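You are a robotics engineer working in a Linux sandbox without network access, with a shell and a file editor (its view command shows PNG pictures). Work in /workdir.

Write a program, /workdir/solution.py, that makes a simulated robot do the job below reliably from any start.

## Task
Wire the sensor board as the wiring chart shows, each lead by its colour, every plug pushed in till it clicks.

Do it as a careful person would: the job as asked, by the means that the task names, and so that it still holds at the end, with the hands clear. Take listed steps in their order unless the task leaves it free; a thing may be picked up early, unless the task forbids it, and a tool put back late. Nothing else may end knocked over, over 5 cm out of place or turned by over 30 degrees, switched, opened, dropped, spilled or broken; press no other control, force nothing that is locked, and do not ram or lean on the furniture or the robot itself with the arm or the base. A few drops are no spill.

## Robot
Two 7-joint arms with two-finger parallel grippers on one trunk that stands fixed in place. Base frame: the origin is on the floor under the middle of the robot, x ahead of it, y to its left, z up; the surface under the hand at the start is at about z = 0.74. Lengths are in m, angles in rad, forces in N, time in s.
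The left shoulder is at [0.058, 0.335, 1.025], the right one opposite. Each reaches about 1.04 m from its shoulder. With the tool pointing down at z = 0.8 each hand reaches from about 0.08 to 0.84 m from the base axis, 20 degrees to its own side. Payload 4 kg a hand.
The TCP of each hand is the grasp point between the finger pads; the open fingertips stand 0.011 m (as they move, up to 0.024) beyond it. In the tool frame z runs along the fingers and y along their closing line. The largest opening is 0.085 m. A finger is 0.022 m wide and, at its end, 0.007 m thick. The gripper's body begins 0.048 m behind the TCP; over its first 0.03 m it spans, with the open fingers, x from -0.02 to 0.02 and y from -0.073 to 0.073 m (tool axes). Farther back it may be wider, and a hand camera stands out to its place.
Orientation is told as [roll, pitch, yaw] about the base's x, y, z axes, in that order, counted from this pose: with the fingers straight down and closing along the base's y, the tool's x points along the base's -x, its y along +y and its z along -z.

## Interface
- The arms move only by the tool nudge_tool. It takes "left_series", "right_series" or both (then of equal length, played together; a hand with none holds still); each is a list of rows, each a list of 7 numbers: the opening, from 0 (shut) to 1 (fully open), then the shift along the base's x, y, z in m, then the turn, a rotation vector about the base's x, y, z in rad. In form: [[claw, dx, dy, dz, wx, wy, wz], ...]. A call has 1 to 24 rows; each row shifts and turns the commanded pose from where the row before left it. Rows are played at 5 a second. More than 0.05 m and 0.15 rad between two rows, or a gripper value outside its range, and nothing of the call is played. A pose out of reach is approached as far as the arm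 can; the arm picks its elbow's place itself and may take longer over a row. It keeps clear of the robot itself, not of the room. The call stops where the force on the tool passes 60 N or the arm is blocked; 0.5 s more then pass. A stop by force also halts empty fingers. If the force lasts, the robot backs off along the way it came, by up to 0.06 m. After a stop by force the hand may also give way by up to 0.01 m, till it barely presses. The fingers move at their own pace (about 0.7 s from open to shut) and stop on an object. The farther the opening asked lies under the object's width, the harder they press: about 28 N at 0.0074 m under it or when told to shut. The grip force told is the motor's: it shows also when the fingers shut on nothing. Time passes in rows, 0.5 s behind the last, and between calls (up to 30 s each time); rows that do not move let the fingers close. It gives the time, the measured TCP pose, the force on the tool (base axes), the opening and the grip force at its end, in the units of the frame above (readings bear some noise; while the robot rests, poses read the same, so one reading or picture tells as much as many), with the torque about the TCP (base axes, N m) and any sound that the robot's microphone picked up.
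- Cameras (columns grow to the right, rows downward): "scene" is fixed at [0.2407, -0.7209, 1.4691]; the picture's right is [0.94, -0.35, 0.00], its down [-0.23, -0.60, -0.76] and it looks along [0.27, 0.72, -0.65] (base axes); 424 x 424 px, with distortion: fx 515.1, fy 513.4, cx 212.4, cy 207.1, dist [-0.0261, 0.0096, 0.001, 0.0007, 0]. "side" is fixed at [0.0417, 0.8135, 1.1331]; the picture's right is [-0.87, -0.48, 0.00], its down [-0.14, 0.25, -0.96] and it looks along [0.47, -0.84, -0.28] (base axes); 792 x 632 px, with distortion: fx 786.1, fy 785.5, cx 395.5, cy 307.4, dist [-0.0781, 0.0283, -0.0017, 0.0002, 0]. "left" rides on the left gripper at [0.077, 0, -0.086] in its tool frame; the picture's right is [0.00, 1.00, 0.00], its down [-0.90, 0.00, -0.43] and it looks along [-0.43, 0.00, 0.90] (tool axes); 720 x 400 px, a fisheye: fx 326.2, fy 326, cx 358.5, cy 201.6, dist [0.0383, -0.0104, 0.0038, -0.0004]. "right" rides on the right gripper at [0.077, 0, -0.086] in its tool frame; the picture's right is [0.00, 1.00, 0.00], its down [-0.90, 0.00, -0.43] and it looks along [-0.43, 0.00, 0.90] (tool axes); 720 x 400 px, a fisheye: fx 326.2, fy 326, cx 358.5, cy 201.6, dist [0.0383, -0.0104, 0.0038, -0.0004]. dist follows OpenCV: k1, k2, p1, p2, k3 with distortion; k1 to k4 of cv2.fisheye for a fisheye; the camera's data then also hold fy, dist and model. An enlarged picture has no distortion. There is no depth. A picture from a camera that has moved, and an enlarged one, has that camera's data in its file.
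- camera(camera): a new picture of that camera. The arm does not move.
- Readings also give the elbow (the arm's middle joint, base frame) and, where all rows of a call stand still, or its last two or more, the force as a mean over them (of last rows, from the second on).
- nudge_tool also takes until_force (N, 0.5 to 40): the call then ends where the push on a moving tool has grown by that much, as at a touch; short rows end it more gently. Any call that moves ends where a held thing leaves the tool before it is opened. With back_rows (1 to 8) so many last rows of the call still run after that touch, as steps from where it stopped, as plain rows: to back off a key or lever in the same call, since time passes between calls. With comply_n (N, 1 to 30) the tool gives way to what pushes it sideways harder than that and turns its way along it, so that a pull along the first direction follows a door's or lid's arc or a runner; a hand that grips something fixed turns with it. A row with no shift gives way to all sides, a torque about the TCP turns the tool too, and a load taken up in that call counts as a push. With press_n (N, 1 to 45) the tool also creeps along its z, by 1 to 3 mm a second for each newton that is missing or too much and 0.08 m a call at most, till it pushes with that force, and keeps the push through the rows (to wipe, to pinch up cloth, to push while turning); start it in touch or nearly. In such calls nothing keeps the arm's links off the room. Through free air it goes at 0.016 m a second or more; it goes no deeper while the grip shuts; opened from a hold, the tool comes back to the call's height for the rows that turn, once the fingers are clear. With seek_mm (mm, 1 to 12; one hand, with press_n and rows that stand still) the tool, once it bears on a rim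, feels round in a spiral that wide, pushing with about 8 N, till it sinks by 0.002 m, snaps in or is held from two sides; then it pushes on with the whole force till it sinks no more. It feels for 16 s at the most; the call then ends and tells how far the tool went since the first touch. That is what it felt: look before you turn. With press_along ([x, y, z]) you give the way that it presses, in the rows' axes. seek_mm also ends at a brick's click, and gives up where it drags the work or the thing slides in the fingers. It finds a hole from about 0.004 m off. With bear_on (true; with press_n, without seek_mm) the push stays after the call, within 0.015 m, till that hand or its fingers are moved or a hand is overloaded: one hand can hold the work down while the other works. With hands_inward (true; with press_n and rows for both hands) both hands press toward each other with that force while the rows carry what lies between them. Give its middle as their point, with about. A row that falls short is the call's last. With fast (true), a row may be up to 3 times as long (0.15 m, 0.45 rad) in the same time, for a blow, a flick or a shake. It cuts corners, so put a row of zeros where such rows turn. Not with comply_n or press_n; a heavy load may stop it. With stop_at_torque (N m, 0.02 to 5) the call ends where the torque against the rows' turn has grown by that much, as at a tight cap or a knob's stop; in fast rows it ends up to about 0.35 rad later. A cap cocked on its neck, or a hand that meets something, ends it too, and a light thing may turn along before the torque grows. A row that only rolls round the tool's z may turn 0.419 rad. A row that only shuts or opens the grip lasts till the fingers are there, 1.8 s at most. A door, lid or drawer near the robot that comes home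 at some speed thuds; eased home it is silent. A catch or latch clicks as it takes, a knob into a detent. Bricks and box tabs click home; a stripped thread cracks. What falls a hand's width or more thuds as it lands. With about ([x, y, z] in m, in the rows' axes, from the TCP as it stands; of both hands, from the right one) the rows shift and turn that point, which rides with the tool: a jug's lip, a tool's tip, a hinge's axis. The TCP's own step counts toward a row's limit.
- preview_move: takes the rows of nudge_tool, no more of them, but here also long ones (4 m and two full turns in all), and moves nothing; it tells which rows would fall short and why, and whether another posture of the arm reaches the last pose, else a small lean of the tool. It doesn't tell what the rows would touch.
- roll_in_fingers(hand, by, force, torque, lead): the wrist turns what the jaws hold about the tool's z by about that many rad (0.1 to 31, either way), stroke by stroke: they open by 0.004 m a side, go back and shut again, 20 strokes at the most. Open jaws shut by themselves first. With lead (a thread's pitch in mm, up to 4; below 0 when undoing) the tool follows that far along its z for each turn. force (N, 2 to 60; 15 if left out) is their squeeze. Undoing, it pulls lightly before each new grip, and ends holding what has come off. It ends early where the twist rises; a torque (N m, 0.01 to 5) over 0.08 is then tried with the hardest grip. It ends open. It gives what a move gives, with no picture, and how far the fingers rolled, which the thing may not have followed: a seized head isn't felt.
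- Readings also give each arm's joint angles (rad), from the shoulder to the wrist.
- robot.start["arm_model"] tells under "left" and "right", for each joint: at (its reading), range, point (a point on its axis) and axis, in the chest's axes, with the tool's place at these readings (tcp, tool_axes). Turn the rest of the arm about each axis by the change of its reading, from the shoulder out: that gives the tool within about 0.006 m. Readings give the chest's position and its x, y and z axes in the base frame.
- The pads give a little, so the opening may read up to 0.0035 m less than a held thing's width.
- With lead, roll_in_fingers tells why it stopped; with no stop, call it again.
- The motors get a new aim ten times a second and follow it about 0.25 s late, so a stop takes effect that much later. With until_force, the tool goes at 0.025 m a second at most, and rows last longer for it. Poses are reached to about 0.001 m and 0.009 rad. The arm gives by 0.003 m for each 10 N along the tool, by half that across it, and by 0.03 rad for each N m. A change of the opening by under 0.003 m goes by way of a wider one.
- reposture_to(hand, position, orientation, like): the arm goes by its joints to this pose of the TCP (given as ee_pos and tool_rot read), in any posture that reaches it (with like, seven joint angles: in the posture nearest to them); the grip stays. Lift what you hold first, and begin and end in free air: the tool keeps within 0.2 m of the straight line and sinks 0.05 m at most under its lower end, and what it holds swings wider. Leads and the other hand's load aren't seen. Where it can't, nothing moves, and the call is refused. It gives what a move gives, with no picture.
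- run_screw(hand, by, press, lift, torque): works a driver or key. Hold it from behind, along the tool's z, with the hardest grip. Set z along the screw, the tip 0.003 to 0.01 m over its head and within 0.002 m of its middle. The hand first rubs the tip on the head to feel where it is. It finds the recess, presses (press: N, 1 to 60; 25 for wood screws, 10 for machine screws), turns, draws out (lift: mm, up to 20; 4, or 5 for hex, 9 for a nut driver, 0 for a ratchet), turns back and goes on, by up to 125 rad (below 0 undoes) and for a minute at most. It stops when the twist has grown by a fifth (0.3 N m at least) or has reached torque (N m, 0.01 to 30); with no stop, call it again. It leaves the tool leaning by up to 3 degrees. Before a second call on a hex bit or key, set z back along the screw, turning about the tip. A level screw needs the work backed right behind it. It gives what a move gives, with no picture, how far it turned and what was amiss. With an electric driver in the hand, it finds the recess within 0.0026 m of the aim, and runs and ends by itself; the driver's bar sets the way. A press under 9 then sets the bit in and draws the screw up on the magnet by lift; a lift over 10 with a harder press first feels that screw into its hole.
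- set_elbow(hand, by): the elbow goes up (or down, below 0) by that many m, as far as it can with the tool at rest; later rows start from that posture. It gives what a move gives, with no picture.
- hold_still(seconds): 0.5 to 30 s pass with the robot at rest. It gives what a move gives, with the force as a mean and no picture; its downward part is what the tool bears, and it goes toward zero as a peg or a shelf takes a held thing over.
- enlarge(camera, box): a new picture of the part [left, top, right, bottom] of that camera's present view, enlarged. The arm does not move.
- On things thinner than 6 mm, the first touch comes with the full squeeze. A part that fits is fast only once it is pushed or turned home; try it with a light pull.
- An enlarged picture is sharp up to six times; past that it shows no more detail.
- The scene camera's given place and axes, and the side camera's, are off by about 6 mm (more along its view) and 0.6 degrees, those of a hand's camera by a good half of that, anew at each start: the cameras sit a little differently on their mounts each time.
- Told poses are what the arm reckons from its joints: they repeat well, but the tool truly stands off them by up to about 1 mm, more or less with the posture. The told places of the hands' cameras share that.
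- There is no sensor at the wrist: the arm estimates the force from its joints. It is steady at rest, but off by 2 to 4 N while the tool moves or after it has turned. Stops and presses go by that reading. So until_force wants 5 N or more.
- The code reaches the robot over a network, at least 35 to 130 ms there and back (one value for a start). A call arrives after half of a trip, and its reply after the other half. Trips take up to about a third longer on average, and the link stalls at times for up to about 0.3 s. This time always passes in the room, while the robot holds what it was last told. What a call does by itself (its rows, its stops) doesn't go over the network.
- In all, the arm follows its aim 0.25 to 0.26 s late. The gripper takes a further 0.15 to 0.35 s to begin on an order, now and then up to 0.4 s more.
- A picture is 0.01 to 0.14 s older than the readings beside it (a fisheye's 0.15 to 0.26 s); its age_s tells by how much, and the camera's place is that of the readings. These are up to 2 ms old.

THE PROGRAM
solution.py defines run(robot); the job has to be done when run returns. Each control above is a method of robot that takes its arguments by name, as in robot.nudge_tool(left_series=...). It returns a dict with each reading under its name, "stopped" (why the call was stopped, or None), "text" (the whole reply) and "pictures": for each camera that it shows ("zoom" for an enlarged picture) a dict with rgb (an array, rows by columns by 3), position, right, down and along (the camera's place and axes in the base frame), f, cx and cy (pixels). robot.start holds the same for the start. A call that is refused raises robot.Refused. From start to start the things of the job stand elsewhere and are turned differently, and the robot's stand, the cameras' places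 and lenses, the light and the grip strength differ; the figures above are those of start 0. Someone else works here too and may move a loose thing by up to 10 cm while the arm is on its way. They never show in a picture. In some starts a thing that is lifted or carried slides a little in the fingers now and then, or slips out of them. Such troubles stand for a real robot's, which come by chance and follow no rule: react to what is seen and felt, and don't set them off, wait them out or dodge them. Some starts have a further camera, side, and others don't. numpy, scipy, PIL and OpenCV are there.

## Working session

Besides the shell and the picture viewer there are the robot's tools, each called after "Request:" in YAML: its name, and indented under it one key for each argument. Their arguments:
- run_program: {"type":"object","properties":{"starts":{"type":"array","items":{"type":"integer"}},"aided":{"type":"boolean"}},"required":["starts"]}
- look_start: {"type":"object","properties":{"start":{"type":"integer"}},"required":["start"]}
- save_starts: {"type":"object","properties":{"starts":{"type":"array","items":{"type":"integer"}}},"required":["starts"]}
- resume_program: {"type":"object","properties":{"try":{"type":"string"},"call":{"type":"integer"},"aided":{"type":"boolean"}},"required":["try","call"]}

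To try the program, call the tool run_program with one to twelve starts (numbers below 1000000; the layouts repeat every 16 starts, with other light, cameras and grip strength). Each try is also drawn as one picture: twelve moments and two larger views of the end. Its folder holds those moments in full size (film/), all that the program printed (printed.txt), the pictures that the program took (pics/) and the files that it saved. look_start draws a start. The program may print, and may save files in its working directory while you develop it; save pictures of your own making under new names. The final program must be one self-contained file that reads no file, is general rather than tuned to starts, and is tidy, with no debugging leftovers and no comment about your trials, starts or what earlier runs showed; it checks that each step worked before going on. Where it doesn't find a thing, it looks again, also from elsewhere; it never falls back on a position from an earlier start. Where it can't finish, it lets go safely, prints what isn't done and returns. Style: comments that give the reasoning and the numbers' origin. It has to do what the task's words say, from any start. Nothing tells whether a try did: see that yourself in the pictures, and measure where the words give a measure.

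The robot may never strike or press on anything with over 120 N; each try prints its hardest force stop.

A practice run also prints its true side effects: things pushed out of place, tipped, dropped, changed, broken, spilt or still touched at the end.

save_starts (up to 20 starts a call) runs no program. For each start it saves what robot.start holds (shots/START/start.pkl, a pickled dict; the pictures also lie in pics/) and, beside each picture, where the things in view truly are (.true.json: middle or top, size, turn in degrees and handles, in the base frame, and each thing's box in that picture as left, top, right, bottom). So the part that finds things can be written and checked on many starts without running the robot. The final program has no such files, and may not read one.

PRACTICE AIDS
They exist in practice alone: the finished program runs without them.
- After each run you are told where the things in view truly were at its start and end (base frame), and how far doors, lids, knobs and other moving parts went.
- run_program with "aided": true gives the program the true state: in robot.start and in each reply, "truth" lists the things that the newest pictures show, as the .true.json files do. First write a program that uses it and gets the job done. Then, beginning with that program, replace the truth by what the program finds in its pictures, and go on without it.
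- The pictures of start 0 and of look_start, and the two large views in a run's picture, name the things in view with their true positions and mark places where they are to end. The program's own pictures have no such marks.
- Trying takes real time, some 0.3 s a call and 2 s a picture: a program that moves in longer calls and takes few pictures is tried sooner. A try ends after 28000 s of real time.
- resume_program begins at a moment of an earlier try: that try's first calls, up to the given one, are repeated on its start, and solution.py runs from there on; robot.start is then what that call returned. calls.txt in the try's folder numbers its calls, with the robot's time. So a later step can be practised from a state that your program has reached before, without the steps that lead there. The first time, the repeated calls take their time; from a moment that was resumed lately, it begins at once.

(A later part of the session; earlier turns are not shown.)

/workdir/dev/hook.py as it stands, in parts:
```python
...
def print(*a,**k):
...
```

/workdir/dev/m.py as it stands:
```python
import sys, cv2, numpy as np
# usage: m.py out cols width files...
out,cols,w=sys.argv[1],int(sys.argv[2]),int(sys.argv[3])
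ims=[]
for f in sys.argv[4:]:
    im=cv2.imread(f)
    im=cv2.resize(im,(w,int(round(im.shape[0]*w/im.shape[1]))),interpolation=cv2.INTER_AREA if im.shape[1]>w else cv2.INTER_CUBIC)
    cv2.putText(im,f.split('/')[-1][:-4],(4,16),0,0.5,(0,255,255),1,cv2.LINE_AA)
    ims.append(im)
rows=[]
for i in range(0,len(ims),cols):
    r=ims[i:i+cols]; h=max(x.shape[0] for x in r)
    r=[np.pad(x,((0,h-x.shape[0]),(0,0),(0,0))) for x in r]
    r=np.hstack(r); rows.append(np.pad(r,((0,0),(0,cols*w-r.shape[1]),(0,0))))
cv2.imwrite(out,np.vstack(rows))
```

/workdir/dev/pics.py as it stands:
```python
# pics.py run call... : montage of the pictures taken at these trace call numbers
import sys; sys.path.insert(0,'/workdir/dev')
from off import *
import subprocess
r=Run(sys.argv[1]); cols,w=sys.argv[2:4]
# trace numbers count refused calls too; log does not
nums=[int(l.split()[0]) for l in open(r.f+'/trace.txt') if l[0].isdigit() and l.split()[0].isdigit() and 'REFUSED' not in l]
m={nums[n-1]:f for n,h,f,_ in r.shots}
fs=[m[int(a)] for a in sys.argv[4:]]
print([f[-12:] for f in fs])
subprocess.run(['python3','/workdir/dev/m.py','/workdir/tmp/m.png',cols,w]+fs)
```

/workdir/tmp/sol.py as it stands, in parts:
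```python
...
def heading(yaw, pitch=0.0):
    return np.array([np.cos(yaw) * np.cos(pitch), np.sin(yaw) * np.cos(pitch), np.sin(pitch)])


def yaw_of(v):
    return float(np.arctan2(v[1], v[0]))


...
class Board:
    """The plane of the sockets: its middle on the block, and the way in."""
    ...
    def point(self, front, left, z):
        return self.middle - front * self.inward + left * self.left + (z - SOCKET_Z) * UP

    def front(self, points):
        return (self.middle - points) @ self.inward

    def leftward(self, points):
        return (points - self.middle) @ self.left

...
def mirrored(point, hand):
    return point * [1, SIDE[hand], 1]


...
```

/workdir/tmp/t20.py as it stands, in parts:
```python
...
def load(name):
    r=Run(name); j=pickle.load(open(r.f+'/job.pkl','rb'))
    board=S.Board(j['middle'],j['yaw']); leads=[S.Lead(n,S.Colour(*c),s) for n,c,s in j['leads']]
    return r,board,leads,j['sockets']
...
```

View /workdir/tmp/m1.png

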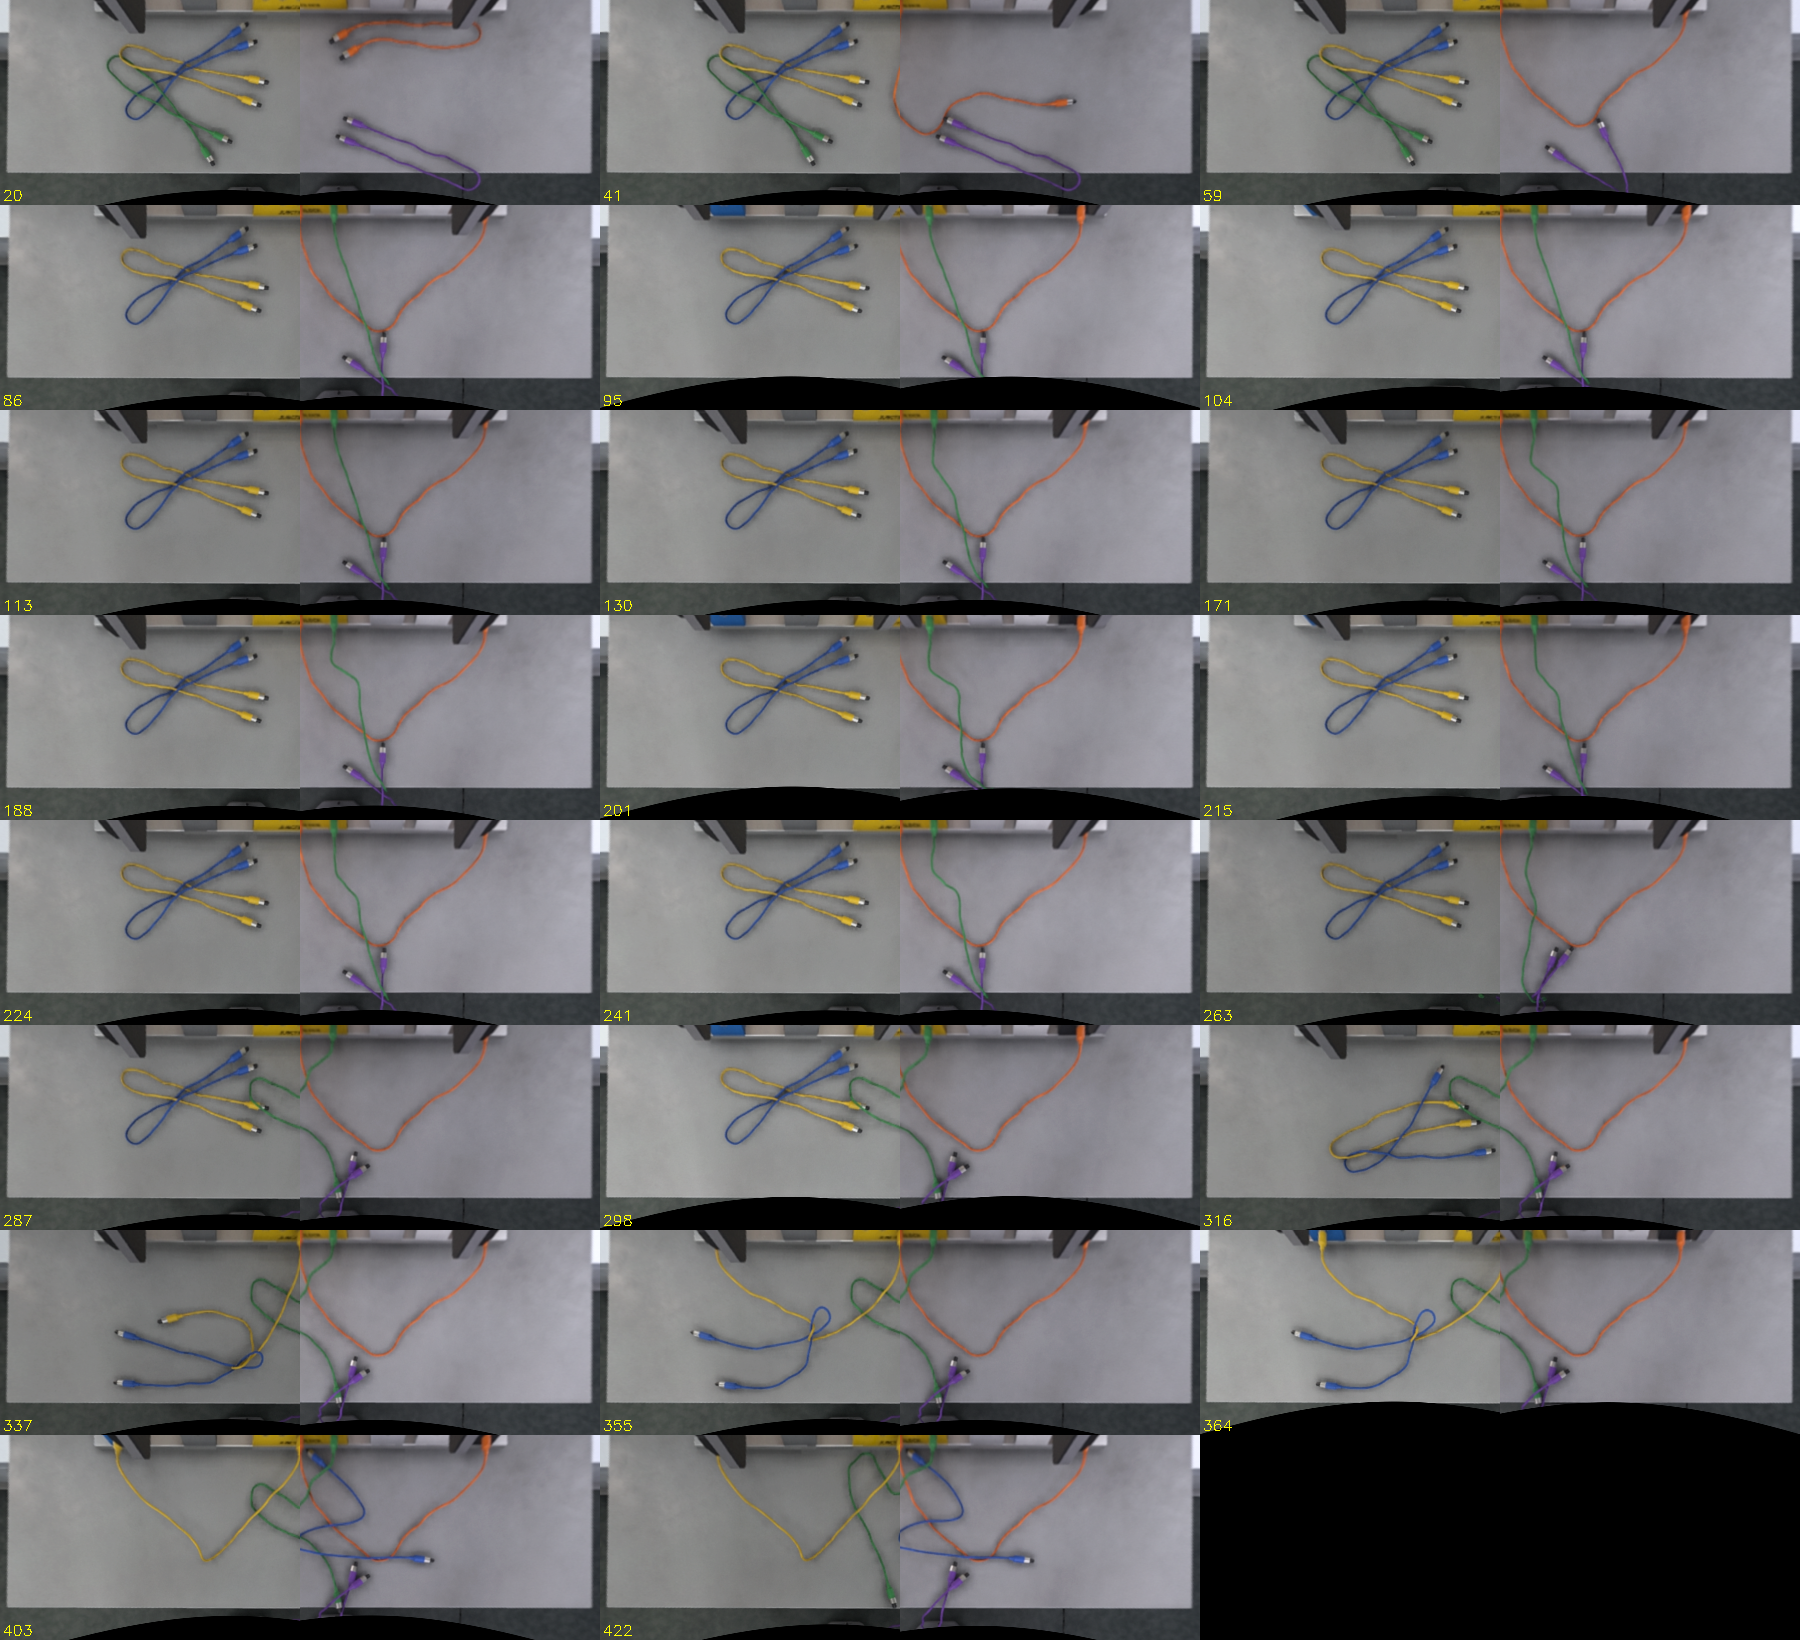

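View /workdir/tmp/m.png

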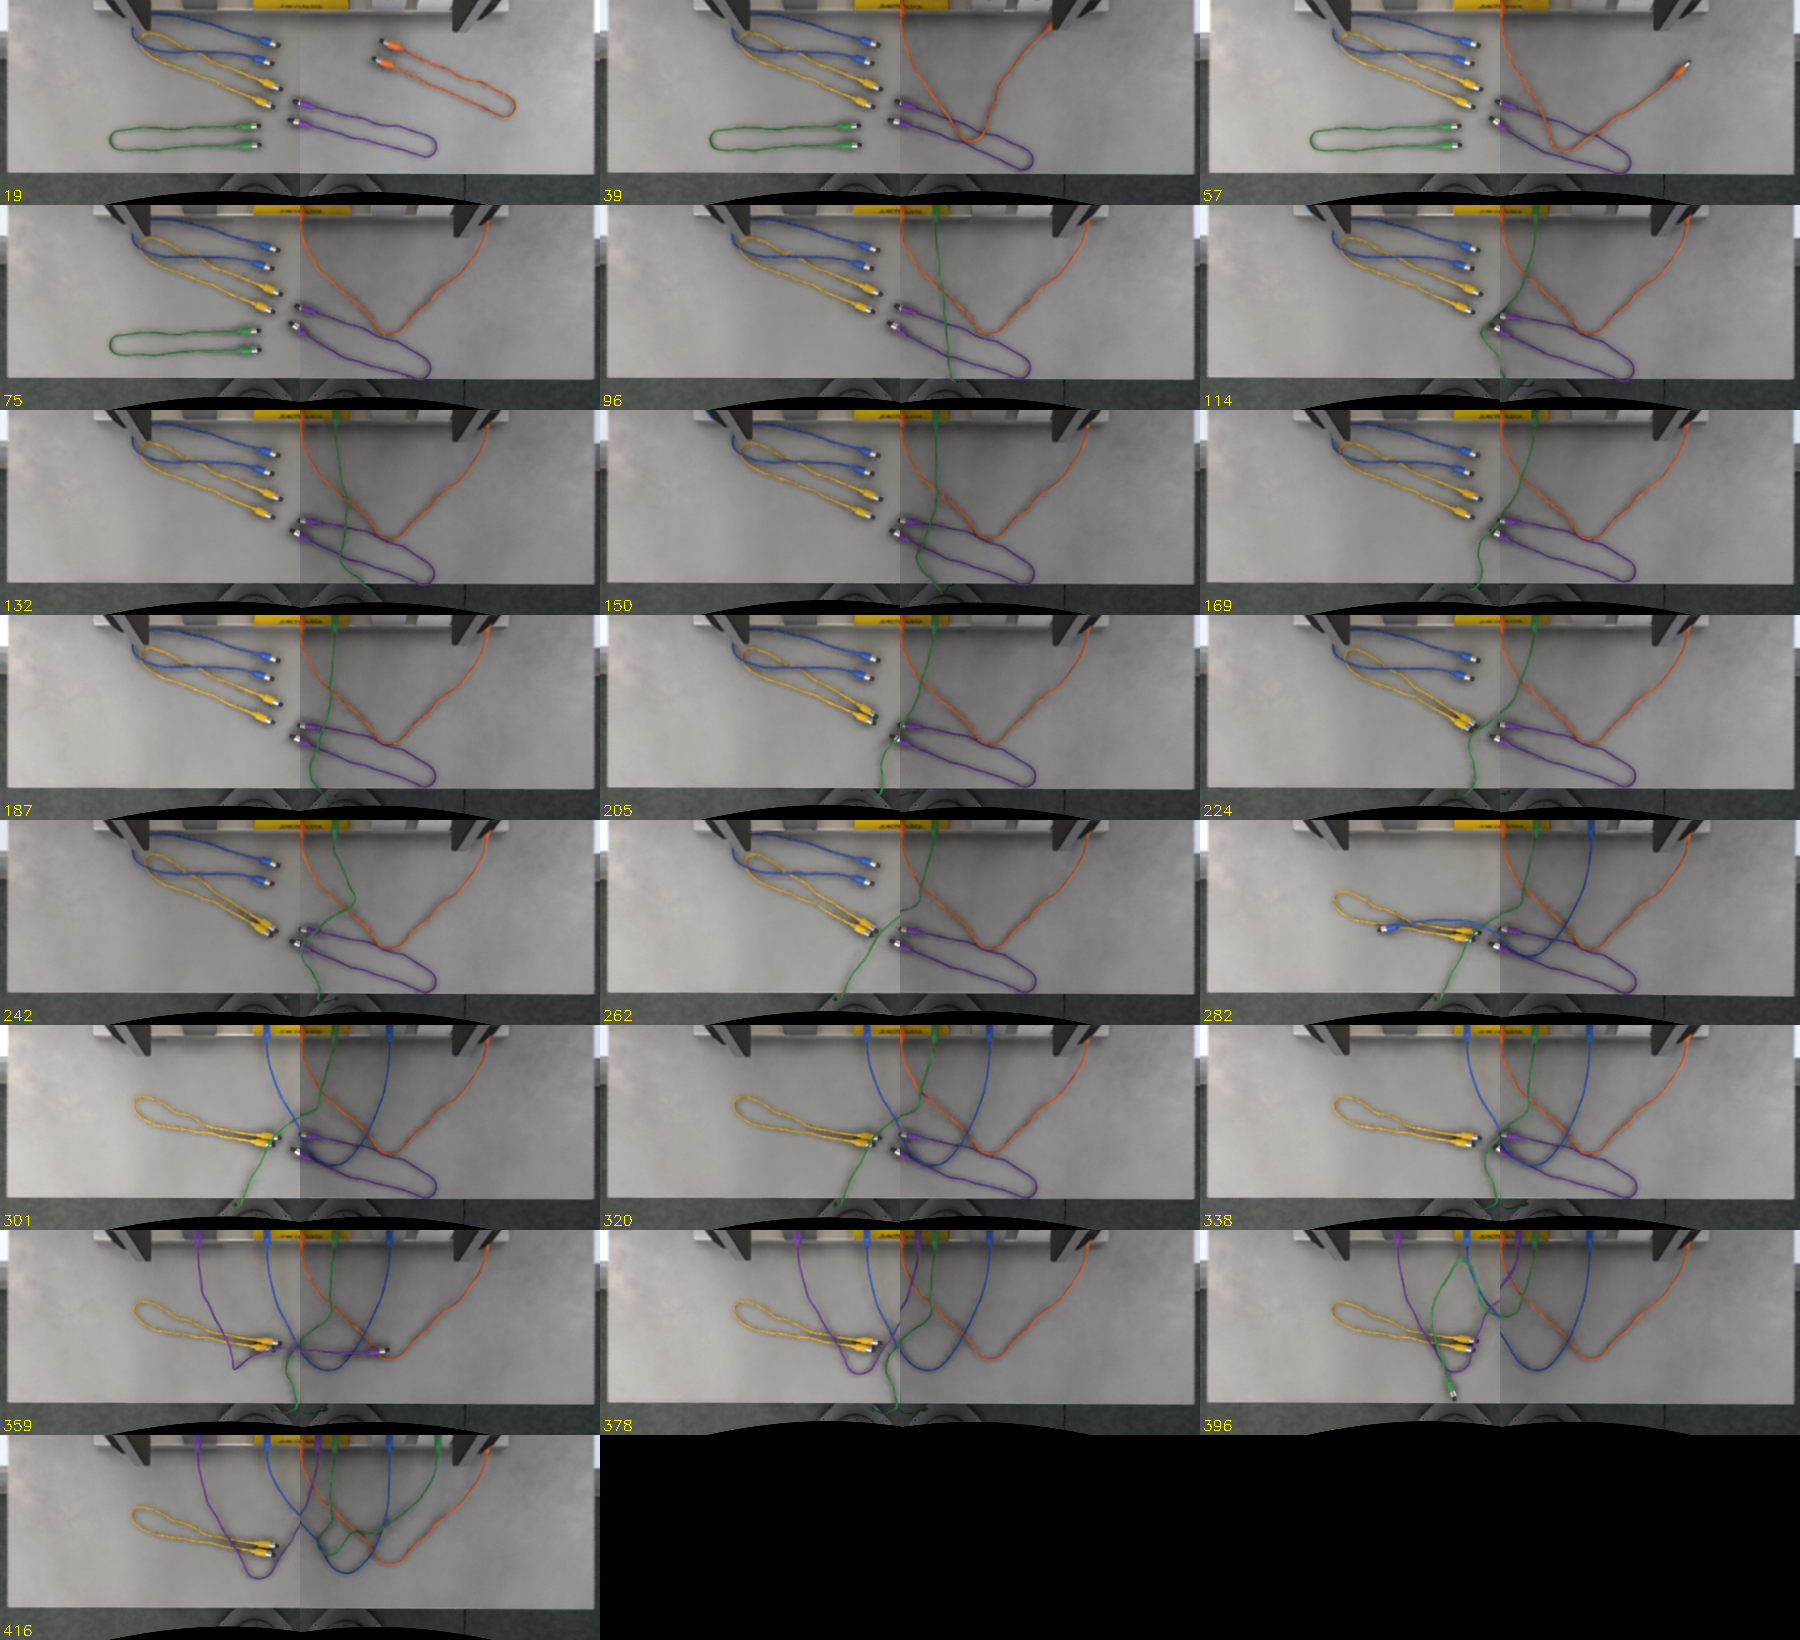

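```bash
cd /workdir && cat > tmp/x2.py <<'E'
import sys,re,pickle,glob,os; sys.path[:0]=['/workdir/dev','/workdir/tmp']
from off import *
for d in sorted(sum([glob.glob('/workdir/runs/'+p+'_*') for p in sys.argv[1:]],[])):
    j=pickle.load(open(d+'/job.pkl','rb')); b=S.Board(j['middle'],j['yaw'])
    L=open(d+'/trace.txt').read().split('\n'); cur=None
    for l in L:
        m=re.match(r'## plug_in \[(\w+), lead (\d), Plug\(tip (\[.*?\]) yaw (-?\d+).*?\), (.*?), (\[.*?\])\]',l)
        if m: cur=dict(h=m[1],l=m[2],tip=np.array(eval(m[3])),yaw=int(m[4]),s=m[5],land=np.array(eval(m[6])),ok=False,th=0)
        elif l.startswith('## plug_in') or l.startswith('## shift'): cur=None
        elif cur and 'clicked' in l: cur['ok']=True
        elif cur and 'thud' in l: cur['th']+=l.count('thud')
        elif cur and l.startswith('   > table'):
            if cur['ok']:
                t=re.search(cur['l']+r': ([^|]*)',l); s=j['sockets'][cur['s']]
                print(os.path.basename(d)[-3:],cur['h'][0],cur['l'],'sock %4.0f'%(1000*b.leftward(s)),'from %3.0f/%4.0f/%4d'%(1000*b.front(cur['tip']),1000*b.leftward(cur['tip']),cur['yaw']),'plan %3.0f/%4.0f'%(1000*b.front(cur['land']),1000*b.leftward(cur['land'])),'yaw %4.0f'%np.degrees(S.yaw_of(cur['land']-S.mirrored(S.SHOULDER,cur['h']))),'got',t[1] if t else None,'thud'*cur['th'])
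            cur=None
E
python3 tmp/x2.py 019 020 | sort -k3,3 -k5,5n
```

```text
102 l 1 sock -191 from  99/ 107/-108 plan 160/ 280 yaw   -8 got 201/111/72  
103 l 1 sock -190 from 113/  37/ -90 plan 160/ 280 yaw   -1 got 236/291/102  
109 r 1 sock -190 from 104/  -3/-102 plan 190/ 240 yaw   52 got 172/172/84  
t37 l 1 sock -190 from  80/  72/ -72 plan 190/ 260 yaw   -9 got 207/302/96  
t46 r 1 sock -190 from  77/  78/-102 plan 160/ 260 yaw   54 got 174/169/90  
100 l 1 sock -189 from  65/ 137/ -72 plan 190/ 280 yaw   -1 got 137/300/78  
101 l 1 sock -189 from  38/  86/ -66 plan 190/ 260 yaw   -9 got 256/131/96  
105 l 1 sock -189 from 112/  62/-108 plan 220/ 260 yaw  -13 got 207/238/102  
106 l 1 sock   84 from  93/  13/ -90 plan 190/-240 yaw  -52 got 228/-114/-84  
104 r 1 sock   85 from 233/-348/ -78 plan 190/-380 yaw  -12 got 256/-243/-96  
107 r 1 sock   85 from 107/  97/-126 plan 190/-380 yaw  -15 got 237/-275/-108  
108 r 1 sock   85 from 137/  15/ -60 plan 190/-380 yaw  -17 got 211/-175/-126  
110 r 1 sock   85 from  76/  73/-102 plan 190/-380 yaw  -15 got None 
111 r 1 sock   85 from  97/ 118/-120 plan 190/-380 yaw  -19 got 223/-244/-96  
t15 r 1 sock   85 from  98/ 118/-120 plan 190/-380 yaw  -19 got 230/-236/-96  
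t51 r 1 sock   85 from  73/ 116/ -48 plan 190/-380 yaw   -7 got 214/-303/-60  
100 l 3 sock   17 from 147/  48/ -72 plan 160/ 480 yaw   26 got 169/365/84 
101 l 3 sock   17 from 195/ -14/ -60 plan 160/ 480 yaw   16 got 201/408/102  
102 l 3 sock   17 from 186/   2/ -72 plan 160/ 480 yaw   20 got 134/515/84  
103 l 3 sock   17 from 173/  66/ -78 plan 160/ 480 yaw   26 got 49/171/30  
104 l 3 sock   17 from 183/  43/ -84 plan 160/ 480 yaw   11 got 165/281/108  
105 l 3 sock   17 from 248/ 193/ -78 plan 160/ 500 yaw   23 got 162/394/96 
106 l 3 sock   17 from 223/ 201/ -96 plan 160/ 480 yaw   24 got 205/341/108 
107 l 3 sock   17 from 135/ 131/ -78 plan 160/ 480 yaw   14 got 200/306/84  
108 l 3 sock   17 from 156/  32/ -72 plan 160/ 480 yaw   16 got 109/394/72  thud
109 l 3 sock   17 from 283/  93/-150 plan 160/ 480 yaw   12 got 35/324/48 
110 l 3 sock   17 from 178/ -23/ -72 plan 160/ 480 yaw   14 got 225/352/90  
111 l 3 sock   17 from  95/ 107/   6 plan 160/ 480 yaw    6 got 49/34/-30  
111 l 3 sock   17 from 207/  34/-102 plan 160/ 480 yaw    6 got 13/2/-144  
t46 l 3 sock   17 from 249/ -96/ -84 plan 160/ 480 yaw   14 got 167/378/78 
t51 l 3 sock   17 from 152/   8/ -72 plan 220/ 460 yaw   21 got 127/467/78  
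t15 l 3 sock  376 from 164/  25/ -90 plan 190/ -80 yaw  -51 got 192/28/-84  
t37 l 3 sock  376 from 129/ 213/ -36 plan 160/-100 yaw  -42 got 190/55/-66 
100 r 4 sock  -17 from  92/ -60/  90 plan 160/-500 yaw  -16 got None 
101 r 4 sock  -17 from 105/ -94/  96 plan 160/-480 yaw  -16 got 322/-448/-114  
102 r 4 sock  -17 from 102/ -40/ 102 plan 160/-480 yaw  -20 got 165/-378/-90  
103 r 4 sock  -17 from  98/-138/  60 plan 160/-480 yaw  -14 got 185/-295/-72  
104 r 4 sock  -17 from 100/ -88/ 120 plan 160/-480 yaw  -22 got 197/-353/-84  
105 r 4 sock  -17 from  98/-157/  66 plan 160/-500 yaw  -23 got 32/-326/-42  
106 r 4 sock  -17 from 115/ -36/  72 plan 160/-480 yaw  -12 got 28/-330/-30  thud
107 r 4 sock  -17 from 105/ -16/  72 plan 160/-480 yaw  -27 got 158/-465/-84  thudthudthud
108 r 4 sock  -17 from  98/ -94/ 126 plan 160/-480 yaw  -30 got 66/-387/-48  
109 r 4 sock  -17 from 179/ -77/  96 plan 160/-500 yaw  -26 got 203/-337/-96  
110 r 4 sock  -17 from  73/-138/  96 plan 160/-480 yaw  -27 got 188/-465/-90  
111 r 4 sock  -17 from  82/   7/  96 plan 160/-480 yaw  -29 got 48/-391/-54  
t15 r 4 sock  -17 from  77/   6/  90 plan 160/-480 yaw  -29 got None 
t37 r 4 sock  -17 from 105/ -94/  96 plan 160/-480 yaw  -17 got 217/-319/-84  
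t46 r 4 sock  -17 from  73/-136/  96 plan 160/-480 yaw  -26 got 280/-321/-108  
t51 r 4 sock  -17 from  67/ -47/  66 plan 160/-480 yaw  -20 got 210/-400/-84  
100 l 5 sock  -52 from 291/ -82/ 102 plan 160/ 420 yaw   19 got 232/242/96 thud
101 l 5 sock  -51 from 185/-115/  54 plan 160/ 420 yaw   10 got 165/385/84 
103 l 5 sock  -51 from 249/ -54/  96 plan 160/ 420 yaw   19 got 181/287/84 
104 l 5 sock  -51 from 213/ -66/ -42 plan 160/ 420 yaw    4 got 217/308/96 
108 l 5 sock  -51 from  94/ -50/  48 plan 190/ 400 yaw    3 got 214/345/114 
109 r 5 sock  -51 from 173/-141/  78 plan 220/ 280 yaw   56 got 158/101/60 
110 l 5 sock  -51 from 232/  52/  54 plan 160/ 420 yaw    5 got 173/293/66 
111 r 5 sock  -51 from 247/ -46/  90 plan 220/ 340 yaw   56 got 213/210/84 
t15 l 5 sock  -51 from 228/  83/  72 plan 160/ 420 yaw   -2 got 238/266/84 
t37 l 5 sock  -51 from 153/ -28/  54 plan 160/ 420 yaw   10 got 225/240/96  
t46 l 5 sock  -51 from 221/ -80/  42 plan 160/ 420 yaw    5 got 189/254/72 
102 r 5 sock  220 from 315/ -78/ 120 plan 160/-240 yaw   14 got 255/-217/-150 
105 l 5 sock  220 from 235/  19/  60 plan 190/-240 yaw  -58 got 238/-163/-84 
t51 r 5 sock  220 from 313/-125/ 114 plan 160/-240 yaw   14 got 219/-193/-84  
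t51 l 6 sock -287 from 250/ 154/-132 plan 160/ 180 yaw  -21 got 168/183/90 
107 l 6 sock -285 from 299/ 143/-132 plan 220/ 160 yaw  -34 got 169/50/72 
109 r 6 sock -285 from 275/  64/-114 plan 160/ 180 yaw   46 got 176/100/84 
t46 r 6 sock -285 from 293/  95/ -90 plan 160/ 180 yaw   50 got 164/31/72 
108 r 6 sock -284 from 290/ 159/ -90 plan 160/ 180 yaw   54 got 160/64/72 
110 r 6 sock -284 from 290/  93/ -90 plan 160/ 180 yaw   50 got 199/75/90 
100 r 6 sock  -86 from 263/  81/-102 plan 220/-500 yaw  -19 got None 
103 r 6 sock  -86 from 295/ 157/ -78 plan 220/-500 yaw  -19 got 263/-347/-96 
101 r 6 sock  -85 from 314/ 111/-120 plan 220/-500 yaw  -21 got None 
102 r 6 sock  -85 from 257/ 151/ -60 plan 220/-500 yaw  -26 got 269/-315/-108 
104 r 6 sock  -85 from 333/ 191/-150 plan 220/-500 yaw  -27 got None 
105 r 6 sock  -85 from 247/  87/ -90 plan 220/-500 yaw  -26 got None 
111 r 6 sock  -85 from 275/  89/ -90 plan 220/-500 yaw  -35 got None 
t15 r 6 sock  -85 from 274/  88/ -90 plan 220/-500 yaw  -35 got 262/-394/-96 
t37 l 6 sock  -85 from 246/ 231/-120 plan 220/ 220 yaw  -15 got 262/161/114 
106 r 6 sock  -84 from 316/ 111/ -90 plan 220/-500 yaw  -17 got 279/-399/-96 
```

```bash
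cd /workdir && python3 - <<'E'
s=open('tmp/x2.py').read()
s=s.replace("        m=re.match(r'## plug_in","        if l.startswith('   > table'): prev,last=globals().get('last'),l\n        m=re.match(r'## plug_in",1)
s=s.replace("                print(os","""                ps=[list(map(int,p.split('/'))) for p in re.search(cur['l']+r': ([^|]*)',prev)[1].split()]
                ps=sorted([b.point(p[0]/1000,p[1]/1000,.7475) for p in ps],key=lambda p:np.linalg.norm(p-cur['tip']))
                side=np.cross(S.heading(np.radians(cur['yaw'])),ps[-1]-ps[0])[2]*np.sign(b.leftward(cur['land'])-b.leftward(s))
                print('nat ' if side>.015 else 'crs ' if side<-.015 else '??? ',os""")
open('tmp/x2.py','w').write(s)
E
python3 tmp/x2.py 019 020 | sort -k1,1 -k4,4 -k6,6n
```

```text
???  111 l 3 sock   17 from  95/ 107/   6 plan 160/ 480 yaw    6 got 49/34/-30  
???  110 l 5 sock  -51 from 232/  52/  54 plan 160/ 420 yaw    5 got 173/293/66 
???  t15 l 5 sock  -51 from 228/  83/  72 plan 160/ 420 yaw   -2 got 238/266/84 
???  t46 l 5 sock  -51 from 221/ -80/  42 plan 160/ 420 yaw    5 got 189/254/72 
???  t51 r 5 sock  220 from 313/-125/ 114 plan 160/-240 yaw   14 got 219/-193/-84  
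???  107 l 6 sock -285 from 299/ 143/-132 plan 220/ 160 yaw  -34 got 169/50/72 
???  108 r 6 sock -284 from 290/ 159/ -90 plan 160/ 180 yaw   54 got 160/64/72 
???  t37 l 6 sock  -85 from 246/ 231/-120 plan 220/ 220 yaw  -15 got 262/161/114 
???  106 r 6 sock  -84 from 316/ 111/ -90 plan 220/-500 yaw  -17 got 279/-399/-96 
crs  100 l 1 sock -189 from  65/ 137/ -72 plan 190/ 280 yaw   -1 got 137/300/78  
crs  101 l 1 sock -189 from  38/  86/ -66 plan 190/ 260 yaw   -9 got 256/131/96  
crs  104 r 1 sock   85 from 233/-348/ -78 plan 190/-380 yaw  -12 got 256/-243/-96  
crs  107 r 1 sock   85 from 107/  97/-126 plan 190/-380 yaw  -15 got 237/-275/-108  
crs  108 r 1 sock   85 from 137/  15/ -60 plan 190/-380 yaw  -17 got 211/-175/-126  
crs  110 r 1 sock   85 from  76/  73/-102 plan 190/-380 yaw  -15 got None 
crs  111 r 1 sock   85 from  97/ 118/-120 plan 190/-380 yaw  -19 got 223/-244/-96  
crs  t15 r 1 sock   85 from  98/ 118/-120 plan 190/-380 yaw  -19 got 230/-236/-96  
crs  t51 r 1 sock   85 from  73/ 116/ -48 plan 190/-380 yaw   -7 got 214/-303/-60  
crs  100 l 3 sock   17 from 147/  48/ -72 plan 160/ 480 yaw   26 got 169/365/84 
crs  103 l 3 sock   17 from 173/  66/ -78 plan 160/ 480 yaw   26 got 49/171/30  
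crs  106 l 3 sock   17 from 223/ 201/ -96 plan 160/ 480 yaw   24 got 205/341/108 
crs  107 l 3 sock   17 from 135/ 131/ -78 plan 160/ 480 yaw   14 got 200/306/84  
crs  108 l 3 sock   17 from 156/  32/ -72 plan 160/ 480 yaw   16 got 109/394/72  thud
crs  110 l 3 sock   17 from 178/ -23/ -72 plan 160/ 480 yaw   14 got 225/352/90  
crs  t51 l 3 sock   17 from 152/   8/ -72 plan 220/ 460 yaw   21 got 127/467/78  
crs  103 l 5 sock  -51 from 249/ -54/  96 plan 160/ 420 yaw   19 got 181/287/84 
crs  104 l 5 sock  -51 from 213/ -66/ -42 plan 160/ 420 yaw    4 got 217/308/96 
crs  t37 l 5 sock  -51 from 153/ -28/  54 plan 160/ 420 yaw   10 got 225/240/96  
crs  t51 l 6 sock -287 from 250/ 154/-132 plan 160/ 180 yaw  -21 got 168/183/90 
crs  109 r 6 sock -285 from 275/  64/-114 plan 160/ 180 yaw   46 got 176/100/84 
crs  103 r 6 sock  -86 from 295/ 157/ -78 plan 220/-500 yaw  -19 got 263/-347/-96 
crs  101 r 6 sock  -85 from 314/ 111/-120 plan 220/-500 yaw  -21 got None 
crs  104 r 6 sock  -85 from 333/ 191/-150 plan 220/-500 yaw  -27 got None 
nat  102 l 1 sock -191 from  99/ 107/-108 plan 160/ 280 yaw   -8 got 201/111/72  
nat  103 l 1 sock -190 from 113/  37/ -90 plan 160/ 280 yaw   -1 got 236/291/102  
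nat  109 r 1 sock -190 from 104/  -3/-102 plan 190/ 240 yaw   52 got 172/172/84  
nat  t37 l 1 sock -190 from  80/  72/ -72 plan 190/ 260 yaw   -9 got 207/302/96  
nat  t46 r 1 sock -190 from  77/  78/-102 plan 160/ 260 yaw   54 got 174/169/90  
nat  105 l 1 sock -189 from 112/  62/-108 plan 220/ 260 yaw  -13 got 207/238/102  
nat  106 l 1 sock   84 from  93/  13/ -90 plan 190/-240 yaw  -52 got 228/-114/-84  
nat  101 l 3 sock   17 from 195/ -14/ -60 plan 160/ 480 yaw   16 got 201/408/102  
nat  102 l 3 sock   17 from 186/   2/ -72 plan 160/ 480 yaw   20 got 134/515/84  
nat  104 l 3 sock   17 from 183/  43/ -84 plan 160/ 480 yaw   11 got 165/281/108  
nat  105 l 3 sock   17 from 248/ 193/ -78 plan 160/ 500 yaw   23 got 162/394/96 
nat  109 l 3 sock   17 from 283/  93/-150 plan 160/ 480 yaw   12 got 35/324/48 
nat  111 l 3 sock   17 from 207/  34/-102 plan 160/ 480 yaw    6 got 13/2/-144  
nat  t46 l 3 sock   17 from 249/ -96/ -84 plan 160/ 480 yaw   14 got 167/378/78 
nat  t15 l 3 sock  376 from 164/  25/ -90 plan 190/ -80 yaw  -51 got 192/28/-84  
nat  t37 l 3 sock  376 from 129/ 213/ -36 plan 160/-100 yaw  -42 got 190/55/-66 
nat  100 r 4 sock  -17 from  92/ -60/  90 plan 160/-500 yaw  -16 got None 
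nat  101 r 4 sock  -17 from 105/ -94/  96 plan 160/-480 yaw  -16 got 322/-448/-114  
nat  102 r 4 sock  -17 from 102/ -40/ 102 plan 160/-480 yaw  -20 got 165/-378/-90  
nat  103 r 4 sock  -17 from  98/-138/  60 plan 160/-480 yaw  -14 got 185/-295/-72  
nat  104 r 4 sock  -17 from 100/ -88/ 120 plan 160/-480 yaw  -22 got 197/-353/-84  
nat  105 r 4 sock  -17 from  98/-157/  66 plan 160/-500 yaw  -23 got 32/-326/-42  
nat  106 r 4 sock  -17 from 115/ -36/  72 plan 160/-480 yaw  -12 got 28/-330/-30  thud
nat  107 r 4 sock  -17 from 105/ -16/  72 plan 160/-480 yaw  -27 got 158/-465/-84  thudthudthud
nat  108 r 4 sock  -17 from  98/ -94/ 126 plan 160/-480 yaw  -30 got 66/-387/-48  
nat  109 r 4 sock  -17 from 179/ -77/  96 plan 160/-500 yaw  -26 got 203/-337/-96  
nat  110 r 4 sock  -17 from  73/-138/  96 plan 160/-480 yaw  -27 got 188/-465/-90  
nat  111 r 4 sock  -17 from  82/   7/  96 plan 160/-480 yaw  -29 got 48/-391/-54  
nat  t15 r 4 sock  -17 from  77/   6/  90 plan 160/-480 yaw  -29 got None 
nat  t37 r 4 sock  -17 from 105/ -94/  96 plan 160/-480 yaw  -17 got 217/-319/-84  
nat  t46 r 4 sock  -17 from  73/-136/  96 plan 160/-480 yaw  -26 got 280/-321/-108  
nat  t51 r 4 sock  -17 from  67/ -47/  66 plan 160/-480 yaw  -20 got 210/-400/-84  
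nat  100 l 5 sock  -52 from 291/ -82/ 102 plan 160/ 420 yaw   19 got 232/242/96 thud
nat  101 l 5 sock  -51 from 185/-115/  54 plan 160/ 420 yaw   10 got 165/385/84 
nat  108 l 5 sock  -51 from  94/ -50/  48 plan 190/ 400 yaw    3 got 214/345/114 
nat  109 r 5 sock  -51 from 173/-141/  78 plan 220/ 280 yaw   56 got 158/101/60 
nat  111 r 5 sock  -51 from 247/ -46/  90 plan 220/ 340 yaw   56 got 213/210/84 
nat  102 r 5 sock  220 from 315/ -78/ 120 plan 160/-240 yaw   14 got 255/-217/-150 
nat  105 l 5 sock  220 from 235/  19/  60 plan 190/-240 yaw  -58 got 238/-163/-84 
nat  t46 r 6 sock -285 from 293/  95/ -90 plan 160/ 180 yaw   50 got 164/31/72 
nat  110 r 6 sock -284 from 290/  93/ -90 plan 160/ 180 yaw   50 got 199/75/90 
nat  100 r 6 sock  -86 from 263/  81/-102 plan 220/-500 yaw  -19 got None 
nat  102 r 6 sock  -85 from 257/ 151/ -60 plan 220/-500 yaw  -26 got 269/-315/-108 
nat  105 r 6 sock  -85 from 247/  87/ -90 plan 220/-500 yaw  -26 got None 
nat  111 r 6 sock  -85 from 275/  89/ -90 plan 220/-500 yaw  -35 got None 
nat  t15 r 6 sock  -85 from 274/  88/ -90 plan 220/-500 yaw  -35 got 262/-394/-96 
```

```bash
cd /workdir && sed -n 203,227p runs/020_start108/trace.txt | cut -c1-120; sed -n 488,533p runs/020_start108/trace.txt | cut -c1-100 | grep -v "sockets\|plugged"; cat dev/off.py | head -60
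```

```text
## check_seated []
143 nudge l t312 [0.3197, 0.5594, 1.1008] [-0.0, -0.0, 0.0] F [2.1, -0.9, -0.6] op 0.0853 q [-1.7, 0.6, -1.8, 1.6, -2.5,
144 nudge r t316 [0.4742, -0.0495, 0.9122] [0.0, -0.42, 0.0] F [0.9, 0.9, -1.5] op 0.0853 q [0.2, 0.6, -0.9, 1.9, -2.0, 
145 enlarge r
   > sockets [(0.5, 0.4, 0.93)]
   > shows_plugged  = False
PRINT lead 1: has come out of port 1.
146 enlarge r
   > sockets []
   > shows_plugged  = True
   > shows_home  = False
147 enlarge r
   > sockets []
   > shows_plugged  = True
   > shows_home  = True
148 nudge r t319 [0.4733, -0.3392, 0.9131] [0.0, -0.42, -0.01] F [1.1, 0.4, -1.0] op 0.0853 q [-0.9, 0.4, -1.1, 2.2, -2.
149 enlarge r
   > sockets []
   > shows_plugged  = True
   > shows_home  = True
150 enlarge r
   > sockets []
   > shows_plugged  = True
   > shows_home  = True
151 nudge r t322 [0.3162, -0.2087, 1.0637] [0.0, 0.0, 0.0] F [0.3, 0.5, -0.1] op 0.0853 q [-1.0, 0.3, -1.8, 1.8, -2.8, -
## check_seated []
337 nudge l t702 [0.4746, 0.2408, 0.9126] [0.0, -0.42, -0.0] F [0.7, -1.2, 0.3] op 0.0848 q [-0.5, 0
338 enlarge l
   > shows_home  = True
339 enlarge l
   > shows_home  = True
340 nudge l t705 [0.32, 0.5601, 1.0997] [-0.0, -0.0, -0.0] F [0.9, -0.9, -0.4] op 0.0848 q [-1.7, 0.
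341 nudge r t709 [0.4743, -0.0507, 0.9126] [0.0, -0.42, -0.0] F [1.4, 2.0, -2.0] op 0.0853 q [0.1, 0
342 enlarge r
   > shows_home  = True
343 enlarge r
   > shows_home  = True
344 enlarge r
   > shows_home  = True
345 enlarge r
   > shows_home  = True
346 enlarge r
   > shows_home  = True
347 nudge r t713 [0.4732, -0.3398, 0.9119] [-0.0, -0.42, 0.0] F [1.6, 0.8, -0.8] op 0.0853 q [-0.9, 
348 enlarge r
   > shows_home  = True
349 enlarge r
   > shows_home  = True
350 enlarge r
   > shows_home  = True
## recover []
"""offline access to a run: views with corrected cameras"""
import sys, os, pickle, glob, numpy as np, cv2, json
sys.path[:0]=['/workdir/dev','/workdir/tmp']
from lib import loadpic, rpy
import sol as S
class Run:
    def __init__(s,folder):
        s.f='/workdir/runs/'+folder.rstrip('/'); s.log=pickle.load(open(s.f+'/log.pkl','rb'))
        st=s.log[0][2]; s.grey={}; s.off={}
        for h in S.HANDS:
            p=loadpic(f'{s.f}/pics/000_{h}.png'); s.grey[h]=S.table_grey(p)
            s.off[h],q=S.camera_offset(S.View(p,s.grey[h]),np.array(st[h+'_ee_pos']),rpy(st[h+'_tool_rot']),st[h+'_opening'])
        files=[x for x in sorted(glob.glob(s.f+'/pics/*.png'),key=lambda f:int(os.path.basename(f).split('_')[0])) if '/000_' not in x]
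        pos={x:np.array(json.load(open(x[:-3]+'json'))['position']) for x in files}
        s.shots=[]; state=st; used=set()
        for n,(name,kw,rep) in enumerate(s.log):
            if 'left_ee_pos' in rep: state=rep
            if name in('camera','enlarge'):
                p=list(rep['pictures'].values())[0]; key=list(rep['pictures'])[0]
                c=[x for x in files if x not in used and x.endswith(key+'.png') and np.abs(pos[x]-p['position']).max()<2e-4]
                if c: used.add(c[0]); s.shots.append((n,kw['camera'],c[0],state))
    def pose(s,i):
        n,h,f,st=s.shots[i]; return np.array(st[h+'_ee_pos']),rpy(st[h+'_tool_rot'])
    def view(s,i):
        n,h,f,st=s.shots[i]
        return S.View(loadpic(f),s.grey[h],s.pose(i)[1]@s.off[h])
    def find(s,num):
        return [i for i,x in enumerate(s.shots) if x[2].split('/')[-1].startswith(f'{num:03d}_')][0]
    def v(s,num): return s.view(s.find(num))
```

```bash
cd /workdir && ls runs/020_start108 runs/020_start108/film | head -40; python3 dev/pics.py 020_start108 3 600 149 348 349
```

```text
runs/020_start108:
calls.txt
film
film.png
job.pkl
log.pkl
pics
printed.txt
solution.py
trace.txt

runs/020_start108/film:
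00_0s.png
01_42s.png
02_77s.png
03_101s.png
04_134s.png
05_174s.png
06_229s.png
07_288s.png
08_356s.png
09_439s.png
10_580s.png
11_718s.png
['181_zoom.png', '394_zoom.png', '395_zoom.png']
```

View /workdir/tmp/m.png

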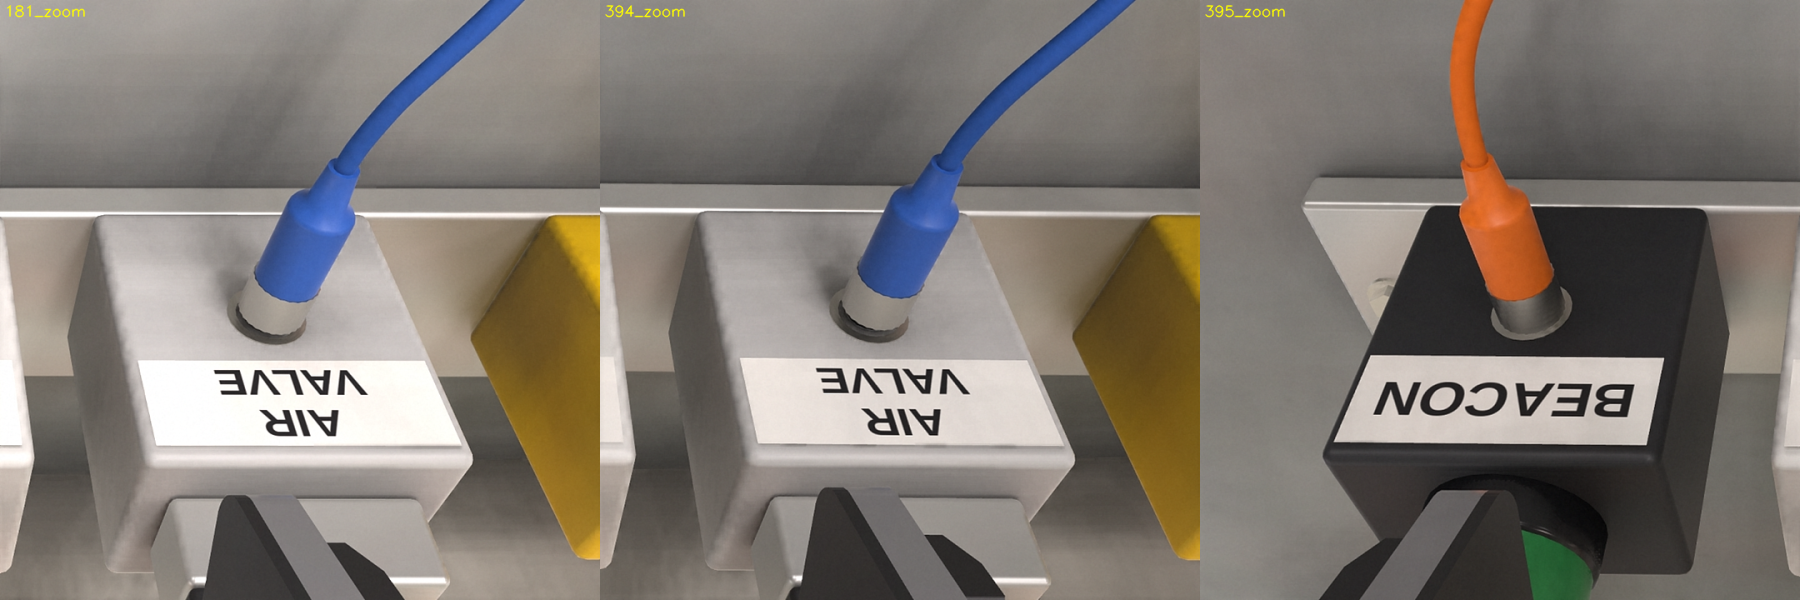

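```bash
cd /workdir && grep -h "pop" runs/020_start108/trace.txt | sed 's/F \[.*heard/heard/'; for d in runs/01[5-9]_* runs/020_*; do awk -v d=$d '/^## push_home/{p=1; n=$0; x=""; next} p&&/^[0-9]+ nudge/{ match($0,/\[[0-9.]+,/); x=x" "substr($0,RSTART+1,RLENGTH-2); if(/heard/){match($0,/heard: [a-z, ]*/); x=x" "substr($0,RSTART,14)} } p&&/^PRINT/{print substr(d,6),substr(n,14),x; p=0}' $d/trace.txt; done; grep -c pop runs/01[5-9]_*/trace.txt runs/020_*/trace.txt | grep -v ":0"
```

```text
130 nudge l t282 [0.3865, 0.0451, 1.3953] [0.0, -0.84, -0.72] heard: pop, thud
016_start5 [port 4]  0.6786 0.6781 0.6784 0.6773 0.6774 0.681
016_start5 [the device for port 4]  0.6781 0.678 0.6781 0.6789 0.6789 0.6817
017_start13 [the device for port 5]  0.3204 0.628 0.6279 0.6291 0.6282 0.6283 heard: pop
017_start13 [the device for port 5]  0.3195 0.6296 0.6296 0.628 0.6286 0.6286
018_start46 [the device for port 1]  0.5829 0.5828 0.5825 0.5824 0.582 0.5932
018_start46 [the device for port 6]  0.5812 0.5808 0.5814 0.5811 0.5811 0.5857
018_start49 [port 1]  0.3207 0.678 0.6779 0.6786 0.6789 0.6787 0.6807
018_start51 [the device for port 5]  0.3199 0.579 0.579 0.5785 0.5789 0.5787 0.5801
018_start52 [port 1]  0.3202 0.5778 0.5778 0.5764 0.5782 0.5782 0.5804
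018_start54 [the device for port 1]  0.5792 0.579 0.5796 0.5797 0.5795 0.5849
020_start100 [the device for port 3]  0.3203 0.5791 0.5791 0.5799 0.5793 0.5796 0.5798
020_start100 [the device for port 5]  0.3202 0.5798 0.5791 0.5796 0.5798 0.5796 0.5799
020_start100 [the device for port 1]  0.3199 0.5818 0.5826 0.5818 0.5821 0.5821 0.5825
020_start100 [the device for port 6]  0.5779 0.5779 0.5777 0.5778 0.5782 0.5784
020_start103 [the device for port 5]  0.3187 0.5794 0.5795 0.5799 0.5797 0.5795 0.5798
020_start105 [port 6]  0.5806 0.5805 0.5801 0.58 0.5803 0.5828
020_start109 [port 1]  0.3207 0.6295 0.6296 0.6283 0.6285 0.6285 0.63
020_start109 [the device for port 1]  0.6294 0.6292 0.6291 0.6288 0.6299 0.632
020_start111 [the device for port 5]  0.32 0.627 0.627 0.6279 0.6267 0.6265 0.6268
runs/015_start10/trace.txt:2
runs/015_start7/trace.txt:1
runs/017_start13/trace.txt:3
runs/018_start37/trace.txt:1
runs/018_start46/trace.txt:2
runs/018_start54/trace.txt:1
runs/020_start108/trace.txt:1
runs/020_start111/trace.txt:1
```

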